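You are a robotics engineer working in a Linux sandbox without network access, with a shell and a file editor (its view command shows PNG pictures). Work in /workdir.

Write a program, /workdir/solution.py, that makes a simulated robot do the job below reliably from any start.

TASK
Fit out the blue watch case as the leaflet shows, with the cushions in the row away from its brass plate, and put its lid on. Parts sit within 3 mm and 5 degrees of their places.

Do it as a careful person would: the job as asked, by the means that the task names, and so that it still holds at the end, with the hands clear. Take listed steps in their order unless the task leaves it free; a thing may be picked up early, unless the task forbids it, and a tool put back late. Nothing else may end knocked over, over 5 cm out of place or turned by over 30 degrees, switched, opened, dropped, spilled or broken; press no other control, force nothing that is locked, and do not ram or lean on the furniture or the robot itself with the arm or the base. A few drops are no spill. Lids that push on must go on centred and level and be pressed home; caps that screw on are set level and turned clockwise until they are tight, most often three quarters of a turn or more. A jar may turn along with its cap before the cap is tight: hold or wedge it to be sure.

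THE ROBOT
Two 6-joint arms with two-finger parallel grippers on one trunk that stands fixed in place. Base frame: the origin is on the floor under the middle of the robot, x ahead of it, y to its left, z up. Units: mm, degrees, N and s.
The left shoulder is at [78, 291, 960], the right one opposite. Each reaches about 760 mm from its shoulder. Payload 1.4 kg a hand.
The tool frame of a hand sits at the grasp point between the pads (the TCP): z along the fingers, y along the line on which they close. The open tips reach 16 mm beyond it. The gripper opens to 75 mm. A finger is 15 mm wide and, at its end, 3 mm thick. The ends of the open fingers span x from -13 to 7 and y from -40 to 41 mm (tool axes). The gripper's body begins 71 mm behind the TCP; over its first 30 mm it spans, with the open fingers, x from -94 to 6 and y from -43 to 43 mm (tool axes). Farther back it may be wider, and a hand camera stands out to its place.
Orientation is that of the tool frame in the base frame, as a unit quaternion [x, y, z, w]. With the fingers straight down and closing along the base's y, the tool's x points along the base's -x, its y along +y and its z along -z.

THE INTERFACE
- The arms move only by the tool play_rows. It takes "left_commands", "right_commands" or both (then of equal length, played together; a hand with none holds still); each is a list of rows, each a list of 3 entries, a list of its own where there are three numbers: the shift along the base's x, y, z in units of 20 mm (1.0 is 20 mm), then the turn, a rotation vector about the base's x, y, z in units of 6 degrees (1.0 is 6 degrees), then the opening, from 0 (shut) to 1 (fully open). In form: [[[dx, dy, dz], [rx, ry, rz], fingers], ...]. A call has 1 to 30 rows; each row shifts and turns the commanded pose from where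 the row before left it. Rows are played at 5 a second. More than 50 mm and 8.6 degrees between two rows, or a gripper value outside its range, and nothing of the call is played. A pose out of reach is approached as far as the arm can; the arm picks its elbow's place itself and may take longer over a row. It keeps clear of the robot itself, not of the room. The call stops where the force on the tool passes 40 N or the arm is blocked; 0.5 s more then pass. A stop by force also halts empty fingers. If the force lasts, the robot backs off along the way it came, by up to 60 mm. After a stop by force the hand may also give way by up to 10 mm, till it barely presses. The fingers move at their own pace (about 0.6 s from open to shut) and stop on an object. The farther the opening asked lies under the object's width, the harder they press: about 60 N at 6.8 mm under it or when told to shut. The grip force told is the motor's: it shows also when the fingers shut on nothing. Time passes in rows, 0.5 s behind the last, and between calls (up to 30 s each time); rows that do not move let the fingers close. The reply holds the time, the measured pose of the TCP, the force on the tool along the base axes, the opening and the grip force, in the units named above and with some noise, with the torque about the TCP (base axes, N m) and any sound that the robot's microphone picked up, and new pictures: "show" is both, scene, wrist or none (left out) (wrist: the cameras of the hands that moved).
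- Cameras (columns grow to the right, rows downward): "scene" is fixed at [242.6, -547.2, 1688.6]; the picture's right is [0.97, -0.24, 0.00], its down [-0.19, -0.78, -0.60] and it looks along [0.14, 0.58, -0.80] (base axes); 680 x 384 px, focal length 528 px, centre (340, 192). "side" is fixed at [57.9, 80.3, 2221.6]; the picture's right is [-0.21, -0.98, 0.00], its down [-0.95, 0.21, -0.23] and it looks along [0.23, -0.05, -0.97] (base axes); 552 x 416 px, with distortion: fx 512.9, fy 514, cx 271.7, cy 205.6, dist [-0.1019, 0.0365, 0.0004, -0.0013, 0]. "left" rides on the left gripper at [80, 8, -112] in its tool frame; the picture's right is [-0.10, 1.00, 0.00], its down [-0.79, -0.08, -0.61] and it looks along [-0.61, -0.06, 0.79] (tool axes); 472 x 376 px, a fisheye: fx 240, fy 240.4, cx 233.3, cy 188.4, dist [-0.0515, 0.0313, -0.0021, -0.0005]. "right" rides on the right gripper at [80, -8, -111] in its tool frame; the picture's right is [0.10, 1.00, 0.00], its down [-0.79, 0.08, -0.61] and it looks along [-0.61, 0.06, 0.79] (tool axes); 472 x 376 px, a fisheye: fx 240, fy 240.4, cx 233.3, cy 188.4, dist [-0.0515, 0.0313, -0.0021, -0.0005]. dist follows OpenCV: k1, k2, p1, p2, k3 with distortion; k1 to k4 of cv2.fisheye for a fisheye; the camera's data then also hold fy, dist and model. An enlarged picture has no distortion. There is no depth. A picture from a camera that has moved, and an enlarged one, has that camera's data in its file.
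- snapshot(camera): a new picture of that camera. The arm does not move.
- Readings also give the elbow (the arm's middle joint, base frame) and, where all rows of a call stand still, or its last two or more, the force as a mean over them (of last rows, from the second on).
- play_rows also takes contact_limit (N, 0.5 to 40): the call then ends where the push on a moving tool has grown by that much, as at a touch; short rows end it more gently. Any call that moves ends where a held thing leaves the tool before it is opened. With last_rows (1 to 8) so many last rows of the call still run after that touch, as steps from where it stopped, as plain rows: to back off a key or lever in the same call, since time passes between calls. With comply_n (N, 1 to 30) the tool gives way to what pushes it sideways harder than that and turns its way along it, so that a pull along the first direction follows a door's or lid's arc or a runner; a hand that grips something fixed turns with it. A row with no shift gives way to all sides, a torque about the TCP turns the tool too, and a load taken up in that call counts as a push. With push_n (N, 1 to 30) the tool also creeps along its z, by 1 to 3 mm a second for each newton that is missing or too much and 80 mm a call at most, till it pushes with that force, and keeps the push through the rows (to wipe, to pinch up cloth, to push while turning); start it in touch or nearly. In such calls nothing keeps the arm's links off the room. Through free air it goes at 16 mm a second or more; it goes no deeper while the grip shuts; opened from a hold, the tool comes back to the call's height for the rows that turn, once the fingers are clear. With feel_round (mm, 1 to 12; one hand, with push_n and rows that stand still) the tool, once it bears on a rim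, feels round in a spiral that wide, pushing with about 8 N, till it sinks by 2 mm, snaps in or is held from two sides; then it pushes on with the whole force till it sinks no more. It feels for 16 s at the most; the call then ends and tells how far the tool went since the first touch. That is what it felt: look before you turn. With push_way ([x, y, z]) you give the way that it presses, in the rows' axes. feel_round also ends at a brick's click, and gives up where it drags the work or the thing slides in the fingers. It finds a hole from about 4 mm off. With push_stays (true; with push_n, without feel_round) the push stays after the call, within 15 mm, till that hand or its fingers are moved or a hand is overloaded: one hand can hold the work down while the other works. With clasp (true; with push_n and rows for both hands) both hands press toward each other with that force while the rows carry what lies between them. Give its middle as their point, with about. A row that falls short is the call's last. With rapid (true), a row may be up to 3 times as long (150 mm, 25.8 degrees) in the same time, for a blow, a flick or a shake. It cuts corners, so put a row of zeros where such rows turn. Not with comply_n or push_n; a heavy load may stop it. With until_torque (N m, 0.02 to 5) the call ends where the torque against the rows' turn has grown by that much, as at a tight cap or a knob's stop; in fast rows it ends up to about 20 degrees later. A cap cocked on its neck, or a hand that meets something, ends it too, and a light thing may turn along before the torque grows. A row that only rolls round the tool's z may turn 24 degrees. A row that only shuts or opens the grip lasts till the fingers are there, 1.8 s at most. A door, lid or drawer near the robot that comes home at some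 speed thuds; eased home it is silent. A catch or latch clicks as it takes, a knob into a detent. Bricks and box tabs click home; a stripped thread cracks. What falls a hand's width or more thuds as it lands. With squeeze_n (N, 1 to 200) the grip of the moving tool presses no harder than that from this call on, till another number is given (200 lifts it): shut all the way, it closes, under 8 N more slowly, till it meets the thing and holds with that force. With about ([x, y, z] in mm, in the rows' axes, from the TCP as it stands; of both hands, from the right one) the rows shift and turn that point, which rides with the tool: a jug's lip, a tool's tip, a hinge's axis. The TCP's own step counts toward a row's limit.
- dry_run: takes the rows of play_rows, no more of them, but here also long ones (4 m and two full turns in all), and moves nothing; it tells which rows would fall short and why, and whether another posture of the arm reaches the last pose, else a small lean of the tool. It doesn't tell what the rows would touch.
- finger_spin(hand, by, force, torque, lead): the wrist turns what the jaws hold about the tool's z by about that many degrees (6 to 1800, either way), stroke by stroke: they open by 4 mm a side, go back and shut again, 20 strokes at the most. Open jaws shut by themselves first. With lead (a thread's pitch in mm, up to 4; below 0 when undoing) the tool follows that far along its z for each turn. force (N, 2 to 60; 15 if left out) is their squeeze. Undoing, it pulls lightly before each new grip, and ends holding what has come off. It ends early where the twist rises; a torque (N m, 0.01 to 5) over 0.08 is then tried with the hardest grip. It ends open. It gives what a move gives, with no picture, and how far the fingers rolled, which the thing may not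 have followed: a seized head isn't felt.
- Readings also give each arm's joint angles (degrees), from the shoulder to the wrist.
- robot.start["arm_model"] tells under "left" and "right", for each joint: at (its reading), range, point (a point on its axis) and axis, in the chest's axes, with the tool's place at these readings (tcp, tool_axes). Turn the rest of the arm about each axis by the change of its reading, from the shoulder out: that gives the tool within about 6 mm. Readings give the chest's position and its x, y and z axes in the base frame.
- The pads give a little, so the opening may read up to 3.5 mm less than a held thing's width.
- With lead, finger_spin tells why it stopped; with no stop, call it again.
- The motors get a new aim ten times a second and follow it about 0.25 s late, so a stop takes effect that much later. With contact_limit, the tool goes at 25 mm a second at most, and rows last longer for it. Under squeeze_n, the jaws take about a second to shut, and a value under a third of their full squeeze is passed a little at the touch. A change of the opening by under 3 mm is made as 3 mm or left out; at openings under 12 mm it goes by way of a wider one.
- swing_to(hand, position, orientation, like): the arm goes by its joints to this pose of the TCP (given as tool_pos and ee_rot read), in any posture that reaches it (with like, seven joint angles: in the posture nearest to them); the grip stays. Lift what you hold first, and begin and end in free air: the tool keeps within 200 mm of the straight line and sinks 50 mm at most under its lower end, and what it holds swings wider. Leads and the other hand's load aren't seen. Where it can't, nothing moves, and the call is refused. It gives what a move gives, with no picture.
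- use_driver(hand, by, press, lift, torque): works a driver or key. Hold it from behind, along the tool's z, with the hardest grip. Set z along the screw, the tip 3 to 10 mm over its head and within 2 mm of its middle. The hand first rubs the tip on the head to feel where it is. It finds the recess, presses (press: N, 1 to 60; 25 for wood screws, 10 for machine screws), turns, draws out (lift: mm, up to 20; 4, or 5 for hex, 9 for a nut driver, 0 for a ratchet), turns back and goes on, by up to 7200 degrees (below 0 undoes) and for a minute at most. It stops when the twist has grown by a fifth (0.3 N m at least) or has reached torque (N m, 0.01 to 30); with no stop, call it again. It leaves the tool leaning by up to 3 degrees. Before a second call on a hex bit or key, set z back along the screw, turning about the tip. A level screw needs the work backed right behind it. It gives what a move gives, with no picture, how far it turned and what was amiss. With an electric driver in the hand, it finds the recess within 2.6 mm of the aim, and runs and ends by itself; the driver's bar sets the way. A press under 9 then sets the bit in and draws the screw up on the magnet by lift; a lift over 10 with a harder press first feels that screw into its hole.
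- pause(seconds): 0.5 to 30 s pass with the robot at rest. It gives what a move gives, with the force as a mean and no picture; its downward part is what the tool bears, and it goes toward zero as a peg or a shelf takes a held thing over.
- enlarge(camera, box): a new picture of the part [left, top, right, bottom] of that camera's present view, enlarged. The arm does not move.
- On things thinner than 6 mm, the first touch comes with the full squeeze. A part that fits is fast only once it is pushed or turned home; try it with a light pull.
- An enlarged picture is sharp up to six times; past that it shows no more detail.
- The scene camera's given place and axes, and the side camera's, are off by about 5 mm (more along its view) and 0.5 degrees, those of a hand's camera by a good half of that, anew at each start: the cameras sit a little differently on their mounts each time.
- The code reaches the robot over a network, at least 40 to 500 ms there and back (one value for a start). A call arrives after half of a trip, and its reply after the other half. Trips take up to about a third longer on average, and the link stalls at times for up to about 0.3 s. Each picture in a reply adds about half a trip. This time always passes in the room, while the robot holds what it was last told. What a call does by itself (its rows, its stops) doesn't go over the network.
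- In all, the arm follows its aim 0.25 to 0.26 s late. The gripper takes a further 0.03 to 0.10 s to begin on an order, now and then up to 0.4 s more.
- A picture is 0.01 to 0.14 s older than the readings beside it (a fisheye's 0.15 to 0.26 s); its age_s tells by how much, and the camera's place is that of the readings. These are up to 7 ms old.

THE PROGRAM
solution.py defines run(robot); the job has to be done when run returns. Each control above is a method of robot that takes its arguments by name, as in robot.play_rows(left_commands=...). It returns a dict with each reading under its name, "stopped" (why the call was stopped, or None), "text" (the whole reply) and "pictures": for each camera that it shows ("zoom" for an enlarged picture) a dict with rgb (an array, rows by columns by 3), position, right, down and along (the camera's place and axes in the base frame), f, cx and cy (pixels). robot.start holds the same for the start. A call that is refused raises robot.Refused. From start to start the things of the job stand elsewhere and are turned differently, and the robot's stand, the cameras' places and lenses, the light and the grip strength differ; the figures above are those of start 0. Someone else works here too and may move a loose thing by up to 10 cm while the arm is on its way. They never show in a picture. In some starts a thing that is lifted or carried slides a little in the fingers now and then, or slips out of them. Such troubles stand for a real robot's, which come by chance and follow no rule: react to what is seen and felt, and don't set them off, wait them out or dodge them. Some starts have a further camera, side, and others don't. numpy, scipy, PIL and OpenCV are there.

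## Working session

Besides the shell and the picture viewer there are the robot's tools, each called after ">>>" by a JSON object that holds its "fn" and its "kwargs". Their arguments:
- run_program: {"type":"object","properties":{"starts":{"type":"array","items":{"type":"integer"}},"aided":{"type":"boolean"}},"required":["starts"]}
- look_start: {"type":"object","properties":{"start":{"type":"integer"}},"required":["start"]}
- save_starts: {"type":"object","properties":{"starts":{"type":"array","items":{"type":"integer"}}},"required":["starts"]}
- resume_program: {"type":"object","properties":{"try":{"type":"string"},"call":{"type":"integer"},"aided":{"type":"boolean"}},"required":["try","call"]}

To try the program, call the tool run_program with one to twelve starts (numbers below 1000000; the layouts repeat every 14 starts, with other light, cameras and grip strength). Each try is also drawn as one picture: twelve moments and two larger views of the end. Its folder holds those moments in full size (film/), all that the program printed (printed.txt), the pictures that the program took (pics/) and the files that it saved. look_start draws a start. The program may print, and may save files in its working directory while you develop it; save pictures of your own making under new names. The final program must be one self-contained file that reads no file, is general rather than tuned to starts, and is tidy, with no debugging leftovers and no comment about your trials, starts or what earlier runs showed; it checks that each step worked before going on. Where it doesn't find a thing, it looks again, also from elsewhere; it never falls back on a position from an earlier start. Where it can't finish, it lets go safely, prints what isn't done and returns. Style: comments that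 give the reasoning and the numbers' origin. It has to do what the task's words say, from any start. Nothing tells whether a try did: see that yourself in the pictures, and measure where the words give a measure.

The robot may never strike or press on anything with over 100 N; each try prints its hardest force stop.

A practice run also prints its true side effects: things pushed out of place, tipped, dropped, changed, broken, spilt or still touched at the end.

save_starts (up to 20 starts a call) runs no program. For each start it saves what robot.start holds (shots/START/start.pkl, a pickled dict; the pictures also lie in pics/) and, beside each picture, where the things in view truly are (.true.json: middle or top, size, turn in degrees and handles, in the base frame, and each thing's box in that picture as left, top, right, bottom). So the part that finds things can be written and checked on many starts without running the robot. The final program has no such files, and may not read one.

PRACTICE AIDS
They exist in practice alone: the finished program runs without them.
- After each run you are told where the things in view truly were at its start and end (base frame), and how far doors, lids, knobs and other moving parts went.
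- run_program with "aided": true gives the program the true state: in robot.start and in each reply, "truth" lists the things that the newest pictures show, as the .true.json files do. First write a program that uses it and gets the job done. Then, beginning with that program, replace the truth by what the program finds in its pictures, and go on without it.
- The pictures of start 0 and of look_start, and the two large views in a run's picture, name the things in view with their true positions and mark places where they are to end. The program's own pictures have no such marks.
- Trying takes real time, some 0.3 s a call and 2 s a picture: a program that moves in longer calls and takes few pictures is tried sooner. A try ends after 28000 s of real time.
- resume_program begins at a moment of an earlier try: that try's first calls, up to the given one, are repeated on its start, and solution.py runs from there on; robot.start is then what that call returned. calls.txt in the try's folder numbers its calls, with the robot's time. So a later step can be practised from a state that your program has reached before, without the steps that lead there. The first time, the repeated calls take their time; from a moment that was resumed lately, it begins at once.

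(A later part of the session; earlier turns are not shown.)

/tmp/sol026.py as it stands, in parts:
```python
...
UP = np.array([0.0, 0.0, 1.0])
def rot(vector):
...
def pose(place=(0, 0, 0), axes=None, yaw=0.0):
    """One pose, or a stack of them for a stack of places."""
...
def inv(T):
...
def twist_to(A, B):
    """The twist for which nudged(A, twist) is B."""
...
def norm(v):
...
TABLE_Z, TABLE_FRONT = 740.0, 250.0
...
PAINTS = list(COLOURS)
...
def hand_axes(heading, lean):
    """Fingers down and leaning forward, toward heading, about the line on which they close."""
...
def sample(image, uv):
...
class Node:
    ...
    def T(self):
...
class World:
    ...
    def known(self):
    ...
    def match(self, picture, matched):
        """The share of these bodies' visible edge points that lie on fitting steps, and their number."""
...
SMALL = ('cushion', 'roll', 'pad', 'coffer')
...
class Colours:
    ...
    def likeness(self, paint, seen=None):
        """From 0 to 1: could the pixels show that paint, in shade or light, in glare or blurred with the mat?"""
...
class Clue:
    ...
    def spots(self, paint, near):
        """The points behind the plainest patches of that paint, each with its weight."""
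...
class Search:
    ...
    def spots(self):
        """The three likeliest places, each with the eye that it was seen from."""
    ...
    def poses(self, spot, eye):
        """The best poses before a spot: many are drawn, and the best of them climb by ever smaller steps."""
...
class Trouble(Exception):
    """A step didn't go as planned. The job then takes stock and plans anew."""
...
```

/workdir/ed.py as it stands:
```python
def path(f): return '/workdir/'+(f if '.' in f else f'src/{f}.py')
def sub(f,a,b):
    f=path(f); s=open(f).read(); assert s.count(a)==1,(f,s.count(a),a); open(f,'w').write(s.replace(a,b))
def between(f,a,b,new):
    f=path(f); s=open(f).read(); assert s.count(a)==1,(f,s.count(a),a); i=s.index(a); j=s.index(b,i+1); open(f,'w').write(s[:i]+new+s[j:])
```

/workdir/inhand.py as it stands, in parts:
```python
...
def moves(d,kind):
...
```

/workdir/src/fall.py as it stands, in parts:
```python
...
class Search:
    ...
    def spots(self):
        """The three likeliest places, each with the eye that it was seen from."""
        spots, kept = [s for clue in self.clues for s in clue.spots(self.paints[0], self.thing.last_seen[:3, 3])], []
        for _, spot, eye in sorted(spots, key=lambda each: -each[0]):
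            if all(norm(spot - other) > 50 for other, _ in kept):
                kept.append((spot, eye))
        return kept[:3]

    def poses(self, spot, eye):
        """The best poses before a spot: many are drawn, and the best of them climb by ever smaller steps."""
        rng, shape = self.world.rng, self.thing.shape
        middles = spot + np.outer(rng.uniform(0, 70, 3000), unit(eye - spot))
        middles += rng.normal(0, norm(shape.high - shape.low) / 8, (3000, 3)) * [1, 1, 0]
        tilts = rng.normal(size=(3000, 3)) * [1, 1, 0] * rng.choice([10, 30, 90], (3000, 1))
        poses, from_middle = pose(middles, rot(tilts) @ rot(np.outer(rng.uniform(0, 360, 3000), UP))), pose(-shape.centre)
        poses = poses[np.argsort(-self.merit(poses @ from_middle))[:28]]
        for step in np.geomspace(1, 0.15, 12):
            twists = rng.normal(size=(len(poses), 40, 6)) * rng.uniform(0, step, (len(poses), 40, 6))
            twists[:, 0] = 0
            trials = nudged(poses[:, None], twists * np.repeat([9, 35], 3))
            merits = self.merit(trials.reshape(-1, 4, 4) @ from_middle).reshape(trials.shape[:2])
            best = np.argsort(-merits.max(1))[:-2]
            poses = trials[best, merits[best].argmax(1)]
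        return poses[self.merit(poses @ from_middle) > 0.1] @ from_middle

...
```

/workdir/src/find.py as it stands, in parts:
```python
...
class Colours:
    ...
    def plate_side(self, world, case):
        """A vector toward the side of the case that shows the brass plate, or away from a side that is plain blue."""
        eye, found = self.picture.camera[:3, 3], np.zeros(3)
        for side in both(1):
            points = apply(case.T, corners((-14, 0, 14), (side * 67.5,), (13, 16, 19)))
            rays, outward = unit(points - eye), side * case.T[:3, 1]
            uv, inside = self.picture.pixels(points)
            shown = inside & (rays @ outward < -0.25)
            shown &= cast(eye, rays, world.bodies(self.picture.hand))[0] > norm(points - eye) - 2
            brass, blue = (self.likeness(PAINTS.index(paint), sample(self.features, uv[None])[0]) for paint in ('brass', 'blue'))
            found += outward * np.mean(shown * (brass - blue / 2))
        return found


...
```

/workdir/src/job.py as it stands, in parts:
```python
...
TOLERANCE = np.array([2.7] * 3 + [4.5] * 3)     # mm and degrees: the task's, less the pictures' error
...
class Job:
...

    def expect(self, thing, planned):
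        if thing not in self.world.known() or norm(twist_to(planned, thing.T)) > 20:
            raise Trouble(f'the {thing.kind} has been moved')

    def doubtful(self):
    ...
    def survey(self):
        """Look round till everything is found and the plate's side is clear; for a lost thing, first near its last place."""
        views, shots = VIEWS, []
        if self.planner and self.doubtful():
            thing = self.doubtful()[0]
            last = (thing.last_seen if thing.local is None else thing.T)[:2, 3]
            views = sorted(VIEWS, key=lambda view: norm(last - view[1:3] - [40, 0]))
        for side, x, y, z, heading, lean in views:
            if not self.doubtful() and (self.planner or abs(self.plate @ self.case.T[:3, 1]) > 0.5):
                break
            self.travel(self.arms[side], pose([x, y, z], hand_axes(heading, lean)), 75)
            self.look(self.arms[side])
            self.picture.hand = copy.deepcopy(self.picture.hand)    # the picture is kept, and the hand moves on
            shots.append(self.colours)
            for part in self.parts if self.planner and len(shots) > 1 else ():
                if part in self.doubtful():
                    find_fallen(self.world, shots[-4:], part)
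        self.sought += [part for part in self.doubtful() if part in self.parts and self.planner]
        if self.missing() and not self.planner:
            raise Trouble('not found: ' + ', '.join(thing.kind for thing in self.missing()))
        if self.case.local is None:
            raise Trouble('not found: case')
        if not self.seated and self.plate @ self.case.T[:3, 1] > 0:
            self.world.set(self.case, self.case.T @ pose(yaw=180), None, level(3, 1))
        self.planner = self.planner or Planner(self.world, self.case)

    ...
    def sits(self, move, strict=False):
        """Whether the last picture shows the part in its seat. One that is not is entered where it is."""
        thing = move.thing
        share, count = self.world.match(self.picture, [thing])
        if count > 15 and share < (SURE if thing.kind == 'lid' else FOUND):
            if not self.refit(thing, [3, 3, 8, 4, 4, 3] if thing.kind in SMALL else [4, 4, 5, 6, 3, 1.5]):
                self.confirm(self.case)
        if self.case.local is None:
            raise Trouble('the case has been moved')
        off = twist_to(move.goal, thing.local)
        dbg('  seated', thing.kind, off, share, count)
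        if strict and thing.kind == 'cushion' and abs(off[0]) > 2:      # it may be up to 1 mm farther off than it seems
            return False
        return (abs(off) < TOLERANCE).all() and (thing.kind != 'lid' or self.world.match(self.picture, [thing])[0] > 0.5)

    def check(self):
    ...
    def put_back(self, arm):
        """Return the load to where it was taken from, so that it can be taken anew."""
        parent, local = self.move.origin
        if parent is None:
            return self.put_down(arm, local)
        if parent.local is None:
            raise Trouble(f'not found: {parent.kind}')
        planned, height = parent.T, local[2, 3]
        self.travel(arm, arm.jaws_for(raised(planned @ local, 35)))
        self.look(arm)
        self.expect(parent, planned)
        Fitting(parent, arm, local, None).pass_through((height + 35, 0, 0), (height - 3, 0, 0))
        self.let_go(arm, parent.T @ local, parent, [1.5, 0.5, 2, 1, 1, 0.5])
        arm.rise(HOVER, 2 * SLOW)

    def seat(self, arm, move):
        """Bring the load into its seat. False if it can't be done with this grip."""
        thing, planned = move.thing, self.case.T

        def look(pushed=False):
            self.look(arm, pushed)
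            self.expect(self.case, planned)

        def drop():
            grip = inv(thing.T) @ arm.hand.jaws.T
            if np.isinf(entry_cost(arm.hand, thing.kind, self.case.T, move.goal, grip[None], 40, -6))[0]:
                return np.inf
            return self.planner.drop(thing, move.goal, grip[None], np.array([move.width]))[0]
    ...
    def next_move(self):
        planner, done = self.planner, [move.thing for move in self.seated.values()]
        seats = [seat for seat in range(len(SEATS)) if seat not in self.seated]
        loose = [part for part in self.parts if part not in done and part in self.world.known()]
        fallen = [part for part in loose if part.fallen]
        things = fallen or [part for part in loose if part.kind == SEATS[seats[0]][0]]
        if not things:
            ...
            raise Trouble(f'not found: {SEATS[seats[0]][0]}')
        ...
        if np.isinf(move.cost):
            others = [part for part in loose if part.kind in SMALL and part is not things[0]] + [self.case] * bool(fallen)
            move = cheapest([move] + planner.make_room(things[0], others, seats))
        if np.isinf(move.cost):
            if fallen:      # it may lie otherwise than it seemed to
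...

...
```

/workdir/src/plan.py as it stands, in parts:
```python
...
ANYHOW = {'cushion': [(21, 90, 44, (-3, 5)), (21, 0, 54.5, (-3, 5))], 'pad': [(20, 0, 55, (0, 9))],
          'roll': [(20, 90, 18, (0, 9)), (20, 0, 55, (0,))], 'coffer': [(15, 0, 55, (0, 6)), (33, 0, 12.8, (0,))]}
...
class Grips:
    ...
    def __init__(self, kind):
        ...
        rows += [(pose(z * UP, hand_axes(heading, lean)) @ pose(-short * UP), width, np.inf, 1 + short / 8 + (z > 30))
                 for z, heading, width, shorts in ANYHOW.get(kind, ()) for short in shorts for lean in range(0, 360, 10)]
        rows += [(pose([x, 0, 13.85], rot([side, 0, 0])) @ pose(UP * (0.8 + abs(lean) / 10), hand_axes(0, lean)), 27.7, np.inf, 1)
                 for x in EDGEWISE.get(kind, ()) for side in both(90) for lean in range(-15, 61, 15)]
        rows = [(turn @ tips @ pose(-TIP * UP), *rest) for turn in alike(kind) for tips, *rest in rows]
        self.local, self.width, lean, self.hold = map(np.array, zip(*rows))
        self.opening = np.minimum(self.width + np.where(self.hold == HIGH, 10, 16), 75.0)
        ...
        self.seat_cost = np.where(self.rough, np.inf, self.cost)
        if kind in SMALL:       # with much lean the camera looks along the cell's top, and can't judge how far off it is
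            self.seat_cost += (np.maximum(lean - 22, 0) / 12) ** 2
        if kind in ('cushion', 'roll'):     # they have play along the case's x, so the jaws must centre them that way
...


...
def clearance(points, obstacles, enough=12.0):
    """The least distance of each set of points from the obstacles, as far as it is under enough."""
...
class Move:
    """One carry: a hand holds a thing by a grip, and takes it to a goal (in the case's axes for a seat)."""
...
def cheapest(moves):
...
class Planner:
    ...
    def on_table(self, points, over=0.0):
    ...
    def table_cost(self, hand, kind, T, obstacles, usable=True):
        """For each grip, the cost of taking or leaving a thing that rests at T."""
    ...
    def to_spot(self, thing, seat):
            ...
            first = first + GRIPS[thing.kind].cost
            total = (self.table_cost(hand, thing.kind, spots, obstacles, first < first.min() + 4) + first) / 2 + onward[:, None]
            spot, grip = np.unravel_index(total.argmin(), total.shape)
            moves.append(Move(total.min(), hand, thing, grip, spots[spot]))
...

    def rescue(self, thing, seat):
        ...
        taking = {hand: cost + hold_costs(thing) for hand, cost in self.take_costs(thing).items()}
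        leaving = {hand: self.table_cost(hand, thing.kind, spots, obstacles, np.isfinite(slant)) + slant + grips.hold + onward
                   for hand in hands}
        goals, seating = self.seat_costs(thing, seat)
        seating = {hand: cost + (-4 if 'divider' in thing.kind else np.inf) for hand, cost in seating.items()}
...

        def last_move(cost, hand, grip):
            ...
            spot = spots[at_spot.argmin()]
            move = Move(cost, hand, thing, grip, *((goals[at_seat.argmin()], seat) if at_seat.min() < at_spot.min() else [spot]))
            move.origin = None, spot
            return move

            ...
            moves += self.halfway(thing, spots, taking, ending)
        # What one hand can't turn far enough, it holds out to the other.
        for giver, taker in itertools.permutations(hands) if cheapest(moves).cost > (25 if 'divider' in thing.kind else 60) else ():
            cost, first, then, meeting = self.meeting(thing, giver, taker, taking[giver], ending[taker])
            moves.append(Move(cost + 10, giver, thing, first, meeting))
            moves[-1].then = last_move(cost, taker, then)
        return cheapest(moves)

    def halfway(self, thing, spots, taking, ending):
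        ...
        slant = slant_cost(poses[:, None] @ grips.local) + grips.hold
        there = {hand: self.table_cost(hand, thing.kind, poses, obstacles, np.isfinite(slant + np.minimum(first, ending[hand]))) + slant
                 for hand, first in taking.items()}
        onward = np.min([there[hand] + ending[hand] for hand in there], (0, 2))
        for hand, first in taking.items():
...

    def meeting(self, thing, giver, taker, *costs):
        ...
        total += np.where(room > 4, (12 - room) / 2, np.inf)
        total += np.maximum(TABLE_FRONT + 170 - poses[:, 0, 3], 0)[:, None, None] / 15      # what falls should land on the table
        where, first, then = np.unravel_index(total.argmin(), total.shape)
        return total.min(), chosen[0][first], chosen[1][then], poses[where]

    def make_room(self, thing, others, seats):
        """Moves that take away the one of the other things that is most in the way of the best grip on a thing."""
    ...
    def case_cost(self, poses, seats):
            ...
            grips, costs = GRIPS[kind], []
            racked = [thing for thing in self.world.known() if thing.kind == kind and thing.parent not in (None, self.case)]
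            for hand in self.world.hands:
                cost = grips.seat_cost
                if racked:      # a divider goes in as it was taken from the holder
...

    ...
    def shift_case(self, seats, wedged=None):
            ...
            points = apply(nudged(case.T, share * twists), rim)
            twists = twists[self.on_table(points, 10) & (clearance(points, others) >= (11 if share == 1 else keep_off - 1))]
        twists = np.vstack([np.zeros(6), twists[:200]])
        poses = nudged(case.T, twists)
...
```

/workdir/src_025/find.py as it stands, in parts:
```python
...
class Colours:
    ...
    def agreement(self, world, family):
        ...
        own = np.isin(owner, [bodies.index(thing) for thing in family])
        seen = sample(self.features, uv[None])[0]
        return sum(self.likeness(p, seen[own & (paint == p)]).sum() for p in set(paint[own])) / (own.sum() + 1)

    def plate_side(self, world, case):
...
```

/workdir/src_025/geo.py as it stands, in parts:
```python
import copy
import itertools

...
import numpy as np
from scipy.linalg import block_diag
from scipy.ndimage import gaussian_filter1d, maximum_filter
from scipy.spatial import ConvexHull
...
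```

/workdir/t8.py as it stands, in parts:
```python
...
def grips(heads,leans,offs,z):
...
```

```bash
cd /workdir; cp -r src src_027pre; cat > /tmp/e.py <<'E'
from ed import *
sub('geo','from scipy.linalg import block_diag\n','')
sub('geo','import copy\n','''"""Fits out the watch case as its leaflet shows, and puts the lid on.

The arms' readings err by far more than the parts have play, so everything is measured with the hand
cameras: known shapes are fitted to the edges in each picture, and one filter keeps the things' poses
and the hands' errors. A planner picks the hand and the grip for each step, each part is felt into its
seat and then looked at, and after any setback the job takes stock and plans anew.
"""
import copy
''')
sub('fall','''        spots, kept = [s for clue in self.clues for s in clue.spots(self.paints[0], self.thing.last_seen[:3, 3])], []
''','''        spots, kept = [s for clue in self.clues for s in clue.spots(self.paints[0], self.thing.last_seen[:3, 3])], []
''')
sub('fall','''        poses, from_middle = pose(middles, rot(tilts) @ rot(np.outer(rng.uniform(0, 360, 3000), UP))), pose(-shape.centre)
''','''        poses = pose(middles, rot(tilts) @ rot(np.outer(rng.uniform(0, 360, 3000), UP)))
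        from_middle = pose(-shape.centre)
''')
sub('find','''            brass, blue = (self.likeness(PAINTS.index(paint), sample(self.features, uv[None])[0]) for paint in ('brass', 'blue'))
''','''            seen = sample(self.features, uv[None])[0]
            brass, blue = (self.likeness(PAINTS.index(paint), seen) for paint in ('brass', 'blue'))
''')
sub('job','''"""Look round till everything is found and the plate's side is clear; for a lost thing, first near its last place."""''',
'''"""Look round till all is found and the plate's side is clear; for a lost thing, first near its last place."""''')
sub('job','''        return (abs(off) < TOLERANCE).all() and (thing.kind != 'lid' or self.world.match(self.picture, [thing])[0] > 0.5)
''','''        if thing.kind == 'lid' and self.world.match(self.picture, [thing])[0] <= 0.5:
            return False
        return (abs(off) < TOLERANCE).all()
''')
sub('job','''            others = [part for part in loose if part.kind in SMALL and part is not things[0]] + [self.case] * bool(fallen)
            move = cheapest([move] + planner.make_room(things[0], others, seats))
''','''            others = [part for part in loose if part.kind in SMALL and part is not things[0]]
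            move = cheapest([move] + planner.make_room(things[0], others + [self.case] * bool(fallen), seats))
''')
sub('plan','''                 for z, heading, width, shorts in ANYHOW.get(kind, ()) for short in shorts for lean in range(0, 360, 10)]
        rows += [(pose([x, 0, 13.85], rot([side, 0, 0])) @ pose(UP * (0.8 + abs(lean) / 10), hand_axes(0, lean)), 27.7, np.inf, 1)
''','''                 for z, heading, width, shorts in ANYHOW.get(kind, ())
                 for short in shorts for lean in range(0, 360, 10)]
        rows += [(pose([x, 0, 13.85], rot([side, 0, 0])) @ pose(UP * (0.8 + abs(lean) / 10), hand_axes(0, lean)),
                  27.7, np.inf, 1)
''')
sub('plan','''        if kind in SMALL:       # with much lean the camera looks along the cell's top, and can't judge how far off it is
''','''        if kind in SMALL:       # with much lean the camera looks along the cell's top, and can't judge its distance
''')
sub('plan','''            total = (self.table_cost(hand, thing.kind, spots, obstacles, first < first.min() + 4) + first) / 2 + onward[:, None]
''','''            there = self.table_cost(hand, thing.kind, spots, obstacles, first < first.min() + 4)
            total = (first + there) / 2 + onward[:, None]
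''')
sub('plan','''        leaving = {hand: self.table_cost(hand, thing.kind, spots, obstacles, np.isfinite(slant)) + slant + grips.hold + onward
                   for hand in hands}
''','''        leaving = {hand: self.table_cost(hand, thing.kind, spots, obstacles, np.isfinite(slant))
                   + slant + grips.hold + onward for hand in hands}
''')
sub('plan','''            move = Move(cost, hand, thing, grip, *((goals[at_seat.argmin()], seat) if at_seat.min() < at_spot.min() else [spot]))
''','''            goal = (goals[at_seat.argmin()], seat) if at_seat.min() < at_spot.min() else (spot, None)
            move = Move(cost, hand, thing, grip, *goal)
''')
sub('plan','''        # What one hand can't turn far enough, it holds out to the other.
        for giver, taker in itertools.permutations(hands) if cheapest(moves).cost > (25 if 'divider' in thing.kind else 60) else ():
            cost, first, then, meeting = self.meeting(thing, giver, taker, taking[giver], ending[taker])
            moves.append(Move(cost + 10, giver, thing, first, meeting))
            moves[-1].then = last_move(cost, taker, then)
''','''        if cheapest(moves).cost > (25 if 'divider' in thing.kind else 60):
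            # What one hand can't turn far enough, it holds out to the other.
            for giver, taker in itertools.permutations(hands):
                cost, first, then, meeting = self.meeting(thing, giver, taker, taking[giver], ending[taker])
                moves.append(Move(cost + 10, giver, thing, first, meeting))
                moves[-1].then = last_move(cost, taker, then)
''')
sub('plan','''        there = {hand: self.table_cost(hand, thing.kind, poses, obstacles, np.isfinite(slant + np.minimum(first, ending[hand]))) + slant
                 for hand, first in taking.items()}
''','''        usable = {hand: np.isfinite(slant + np.minimum(taking[hand], ending[hand])) for hand in taking}
        there = {hand: self.table_cost(hand, thing.kind, poses, obstacles, usable[hand]) + slant for hand in taking}
''')
sub('plan','''        total += np.maximum(TABLE_FRONT + 170 - poses[:, 0, 3], 0)[:, None, None] / 15      # what falls should land on the table
''','''        # If it should fall, it had best land on the table.
        total += np.maximum(TABLE_FRONT + 170 - poses[:, 0, 3], 0)[:, None, None] / 15
''')
sub('plan','''            racked = [thing for thing in self.world.known() if thing.kind == kind and thing.parent not in (None, self.case)]
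''','''            racked = [thing for thing in self.world.known()
                      if thing.kind == kind and thing.parent not in (None, self.case)]
''')
sub('plan','''            twists = twists[self.on_table(points, 10) & (clearance(points, others) >= (11 if share == 1 else keep_off - 1))]
''','''            clear = clearance(points, others) >= (11 if share == 1 else keep_off - 1)
            twists = twists[self.on_table(points, 10) & clear]
''')
E
PYTHONPATH=/workdir python3 /tmp/e.py; awk 'length>120 {print FILENAME": "FNR": "length}' src/*.py; python3 build.py dev calls=1600; cat fake.py | head -60
```

```text
src/fall.py: 160: 124
2278 lines
"""An ideal robot with my own renderer: tests the program's flow. fake.py LAYOUT [fault ...]"""
import sys,os,pickle,json,glob,types,time
import numpy as np,cv2
lay=int(sys.argv[1]); FAULT=dict(a.split('=') for a in sys.argv[2:])
d=f'/tmp/fake{lay}'; os.system(f'rm -rf {d}; mkdir {d}'); os.chdir(d)
m=types.ModuleType('sol'); sys.modules['sol']=m; exec(compile(open('/workdir/solution.py').read(),'solution.py','exec'),m.__dict__)
g=m.__dict__; globals().update({k:v for k,v in g.items() if not k.startswith('_') and k not in('run','print','d','m','g')})
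KIND={'watch case':'case','long divider':'long divider','short divider':'short divider','watch cushion':'cushion','ring roll':'roll','cufflink pad':'pad','stud coffer':'coffer','case lid':'lid','divider holder':'holder'}
def truth(s):
    seen={}
    for k in (s%14,s%14+14):
      for f in glob.glob(f'/workdir/shots/{k}/pics/*.true.json'):
        for t in json.load(open(f))['things']:
            if t['name'] in KIND and not any(n==t['name'] and norm(np.array(c)-t['centre'])<5 for n,c in seen): seen[(t['name'],tuple(t['centre']))]=t
    out=[(KIND[t['name']],pose(t['centre'][:2]+[740.],yaw=t['yaw'])) for k,t in sorted(seen.items())]
    L=[T for k,T in out if k=='long divider'][0]; S=[T for k,T in out if k=='short divider'][0]
    if (inv(L)@S)[1,3]>0: L=L@pose(yaw=180)
    H=L@pose([0,-48,0])
    return [x for x in out if 'divider' not in x[0] and x[0]!='holder']+[('holder',H)]+[(k,H@pose([0,y,8])) for (k,_),y in zip(SEATS,HOLDER_SLOTS)]
class Robot:
    class Refused(Exception): pass
    def __init__(s):
        s.start=pickle.load(open(f'/workdir/shots/{lay}/start.pkl','rb')); s.t=0
        s.H={h:Hand(h,reading(s.start,h),camera_pose(s.start['pictures'][h])) for h in PIVOT}
        for h in s.H.values(): h.set_gap(75.)
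        s.things=[Node(k,T) for k,T in truth(lay)]; s.case=[t for t in s.things if t.kind=='case'][0]; s.grips=0; s.rows=0
    def held(s,h): return next((t for t in s.things if t.parent is h),None)
    def reply(s,stopped=None):
        r=dict(t=s.t,stopped=stopped,text='')
        for k,h in s.H.items():
            t=s.held(h); f=0
            if t and t is not s.case:
                p=apply(t.T,t.shape.points); c=apply(inv(s.case.T),p); inside=(abs(c[:,:2].mean(0))<[125,65]).all()
                f=max(0,0.8*((SHELL if t.kind=='lid' else FLOOR)*inside+740-p[:,2].min()))
                if inside and FAULT.get('block')==t.kind and s.grips<=int(FAULT.get('till',99)): f=max(0,0.8*(776-p[:,2].min()))
            r.update({k+'_tool_pos':h.read[:3,3].tolist(),k+'_ee_rot':Rotation.from_matrix(h.read[:3,:3]).as_quat().tolist(),k+'_ft_force':[0,0,f],k+'_torque':[0,0,0],k+'_finger_gap':h.gap,k+'_gripper_force':5.})
        return r
    def leave(s,t,upright=True):
        T=t.T; c=inv(s.case.T)@T; t.parent=None
        if t is not s.case and (abs(c[:2,3])<[120,60]).all(): t.parent=s.case; t.local=pose([*c[:2,3],SHELL if t.kind=='lid' else FLOOR],yaw=yaw_of(c))
        else: t.local=laid_down(t.shape,T)
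    def tumble(s,t):
        T=t.T; t.parent=None; rng=np.random.default_rng(int(FAULT.get('seed',0))); turn=[float(x) for x in FAULT.get('lie','0,0,0').split(',')]
        for k in range(3000):
            L=laid_down(t.shape,pose(T[:3,3]+np.r_[rng.normal(0,20+k/10,2),0],rot(UP*rng.uniform(0,360))@rot(turn)))
            if clearance(apply(L,t.shape.skin(200,rng)[0])+3*UP,[(x.shape,x.T) for x in s.things if x is not t],20)>6 and 260<L[0,3]<720: break
        t.local=L; dbg('FAKE fell',t.kind,apply(L,t.shape.centre),L[2,:3],L[:2,2])
    def play_rows(s,**kw):
        for k,h in s.H.items():
            for a,b,o in kw.get(k+'_commands',[]):
                assert norm(a)*20<=50 and norm(b)*6<=8.6 and 0<=o<=1,(a,b,o)
                s.t+=0.2; h.set_reading(nudged(h.read,np.r_[np.array(a)*20,np.array(b)*6])); t=s.held(h)
                sp=posture(k,h.read)[2]
                if sp<-1: dbg('FAKE out of reach',float(sp))
                if t is None and o==0 and h.gap>1:
                    tip=apply(h.T,np.outer([12,8,4,0,-4],UP))
                    for x in sorted(s.things,key=lambda x:x.kind=='case'):
                        if x.kind!='holder' and clearance(tip,[(x.shape,x.T)])<1.0:
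                            w=np.ptp(apply(inv(h.T)@x.T,x.shape.points)[:,1]); w={'case':8.5,'lid':16}.get(x.kind,(4 if w<20 or abs((inv(h.T)@x.T)[1,1])>.7 else 27.7) if 'divider' in x.kind else w)
                            x.local=inv(h.T)@x.T; x.parent=h; h.set_gap(min(w,h.gap)-(3.5 if x.kind=='cushion' else 1)); s.grips+=1; s.rows=0; break
```

```bash
cd /workdir; sed -n 160p src/fall.py; (timeout 560 python3 fake.py 4 drop=7 lie=90,0,0 > /tmp/fk4.txt 2>&1 & timeout 560 python3 fake.py 11 drop=1 lie=90,0,0 > /tmp/fk11.txt 2>&1; wait); tail -n 22 /tmp/fk4.txt /tmp/fk11.txt; sed -n 60,100p fake.py
```

```text
    dbg('search', thing.kind, len(shots), len(fits), share, *(() if T is None else (apply(T, shape.centre), T[2, :3] * 10)))
==> /tmp/fk4.txt <==
Setback: the held thing left the tool.
The cushion has slipped out of the hand.
Setback: the cushion lies on its side.
The case is fitted out and its lid is on.

==> /tmp/fk11.txt <==
                            x.local=inv(h.T)@x.T; x.parent=h; h.set_gap(min(w,h.gap)-(3.5 if x.kind=='cushion' else 1)); s.grips+=1; s.rows=0; break
                    else: h.set_gap(0.)
                elif t is None or o*75>h.gap+1:
                    if t: s.leave(t)
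                    h.set_gap(o*75)
                s.rows+=1
                oh=[x for x in s.H.values() if x is not h][0]
                if norm(oh.T[:3,3]-h.T[:3,3])<300:
                    c=clearance(apply(h.T,hand_points(h.gap)),[(Shape(*[Solid(p,'black',False) for p in hand_parts(oh.gap)]),oh.T)]+[(x.shape,x.T) for x in s.things if x.parent is oh and o>0])
                    if c<4: dbg('FAKE near other hand',float(c))
                if t and s.grips==int(FAULT.get('drop',-1)) and s.rows==9:
                    s.tumble(t); h.set_gap(0.); return s.reply('the held thing left the tool')
                if t and s.grips==int(FAULT.get('slide',-1)) and s.rows==12: t.local=nudged(t.local,np.array([3,0,5,0,5,0.]))
                if t and s.grips==int(FAULT.get('move',-1)) and s.rows==12: s.case.local=nudged(s.case.local,np.array([-10,-60,0,0,0,15.]))
        s.t+=0.5; return s.reply()
    def pause(s,seconds): s.t+=seconds; return s.reply()
    def snapshot(s,camera):
        h=s.H[camera]; D=dict(s.start['pictures'][camera]); C=h.read@h.mount
        D.update(position=C[:3,3],right=C[:3,0],down=C[:3,1],along=C[:3,2]); P=Picture(D,h)
        uv=np.stack(np.meshgrid(np.arange(472.),np.arange(376.)),2).reshape(-1,2)+np.random.uniform(-.5,.5,(472*376,2))
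        _,o,p,n=cast(C[:3,3],P.rays(uv),s.things+[f for o in s.H.values() for f in o.fingers+[o.palm]])
        rgb=np.array(list(COLOURS.values()),np.float32)[p]*np.where(n[:,2]>LIT,1,0.46)[:,None]
        D['rgb']=cv2.GaussianBlur(rgb.reshape(376,472,3).astype(np.float32),(0,0),0.8).astype(np.uint8)
        return dict(s.reply(),pictures={camera:D})
R=Robot(); m.run(R)
for t in R.things:
    if t.parent is not R.case and t.kind not in('case','holder'): print('LEFT',t.kind,t.T[:3,3])
```

```bash
cd /workdir; python3 rep2.py /tmp/fake11; tail -3 /tmp/fake11/dbg.txt; tail -2 /tmp/fake4/dbg.txt
```

```text
##### fake11
17 case r L28 sNone c-66.27
  !! 26 26.4 FAKE fell case [634. -18.6 807.] [0. 1. 0.] [0.3 -1.]
  !! 26 27.8 STOPPED the held thing left the tool
  !! 26 27.8 PRINT Setback: the held thing left the tool.
30 long r L35 s0 c2.17 (lost case)
  !! 39 40.3 PRINT Setback: matmul: Input operand 0 does not have enough dimensions (has 0, gufunc core with signature (n?,k),(k,m?)->(
  !! 39 40.3 PRINT ERROR Traceback (most recent call last):
  !! ValueError: matmul: Input operand 0 does not have enough dimensions (has 0, gufunc core with signature (n?,k),(k,m?)->(n?,m?) requ (lost cushion)
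  !! 87 107.1 PRINT Setback: not found: case. (lost cushion)
  !! 135 174.9 PRINT Setback: not found: case. (lost cushion)
  !! 183 242.9 PRINT Setback: not found: case. (lost cushion)
  !! 231 310.7 PRINT Setback: not found: case. (lost cushion)
  !! 279 378.5 PRINT Setback: not found: case. (lost cushion)
  !! 327 446.3 PRINT Setback: not found: case. (lost cushion)
  !! 375 514.1 PRINT Setback: not found: case. (lost cushion)
  !! 423 581.9 PRINT Setback: not found: case. (lost cushion)
  !! 471 649.7 PRINT Setback: not found: case. (lost cushion)
  !! 519 717.5 PRINT Setback: not found: case. (lost cushion)
  !! 567 785.3 PRINT Setback: not found: case. (lost cushion)
  !! 615 853.1 PRINT Setback: not found: case. (lost cushion)
  !! 663 920.9 PRINT Setback: not found: case.
 663  920.9 checkpoint 
 669  928.0   held [ 0. -0. -0.  0. -0.  0.] (0.99, 29.92) gap 3
 672  930.6   held [ 0.  0. -0.  0.  0. -0.] (0.99, 29.34) gap 3
 715  925.9 PRINT The case is fitted out and its lid is on.
 715  925.9 END wall 275
```

```bash
cd /workdir; grep -A14 'PRINT ERROR' /tmp/fake11/dbg.txt | head -30; grep -l 'PRINT ERROR' runs/02*/dbg.txt
```

```text
  39   40.3 PRINT ERROR Traceback (most recent call last):
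  File "solution.py", line 2150, in run
    self.carry()
    ~~~~~~~~~~^^
  File "solution.py", line 2136, in carry
    elif not self.seat(arm, move):
             ~~~~~~~~~^^^^^^^^^^^
  File "solution.py", line 2053, in seat
    if drop() > DROP + 1:
       ~~~~^^
  File "solution.py", line 2049, in drop
    if np.isinf(entry_cost(arm.hand, thing.kind, self.case.T, move.goal, grip[None], 40, -6))[0]:
                ~~~~~~~~~~^^^^^^^^^^^^^^^^^^^^^^^^^^^^^^^^^^^^^^^^^^^^^^^^^^^^^^^^^^^^^^^^^^
  File "solution.py", line 1168, in entry_cost
    return np.max([reach_cost(hand, (case @ T)[..., None, :, :] @ grips, rise, least) for T in goals], 0)
```

```bash
cd /workdir; cat > /tmp/e.py <<'E'
from ed import *
sub('job','''    def expect(self, thing, planned):
        if thing not in self.world.known() or norm(twist_to(planned, thing.T)) > 20:
            raise Trouble(f'the {thing.kind} has been moved')
''','''    def where(self, thing):
        if thing not in self.world.known():
            raise Trouble(f'the {thing.kind} is not where it was')
        return thing.T

    def expect(self, thing, planned):
        if norm(twist_to(planned, self.where(thing))) > 20:
            raise Trouble(f'the {thing.kind} has been moved')
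''')
sub('job','''        if self.case.local is None:
            raise Trouble('not found: case')
        if not self.seated and self.plate @ self.case.T[:3, 1] > 0:
''','''        if self.plate @ self.where(self.case)[:3, 1] > 0 and not self.seated:
''')
sub('job','''        if self.case.local is None:
            raise Trouble('the case has been moved')
        off = twist_to(move.goal, thing.local)
''','''        off = twist_to(move.goal, inv(self.where(self.case)) @ thing.T)
''')
sub('job','''        if parent.local is None:
            raise Trouble(f'not found: {parent.kind}')
        planned, height = parent.T, local[2, 3]
''','''        planned, height = self.where(parent), local[2, 3]
''')
sub('job','''        thing, planned = move.thing, self.case.T

        def look''','''        thing, planned = move.thing, self.where(self.case)

        def look''')
E
PYTHONPATH=/workdir python3 /tmp/e.py; python3 build.py dev calls=1600; timeout 500 python3 fake.py 3 move=6 | tail -5
```

```text
2277 lines
Setback: the case has been moved.
The case is fitted out and its lid is on.
```

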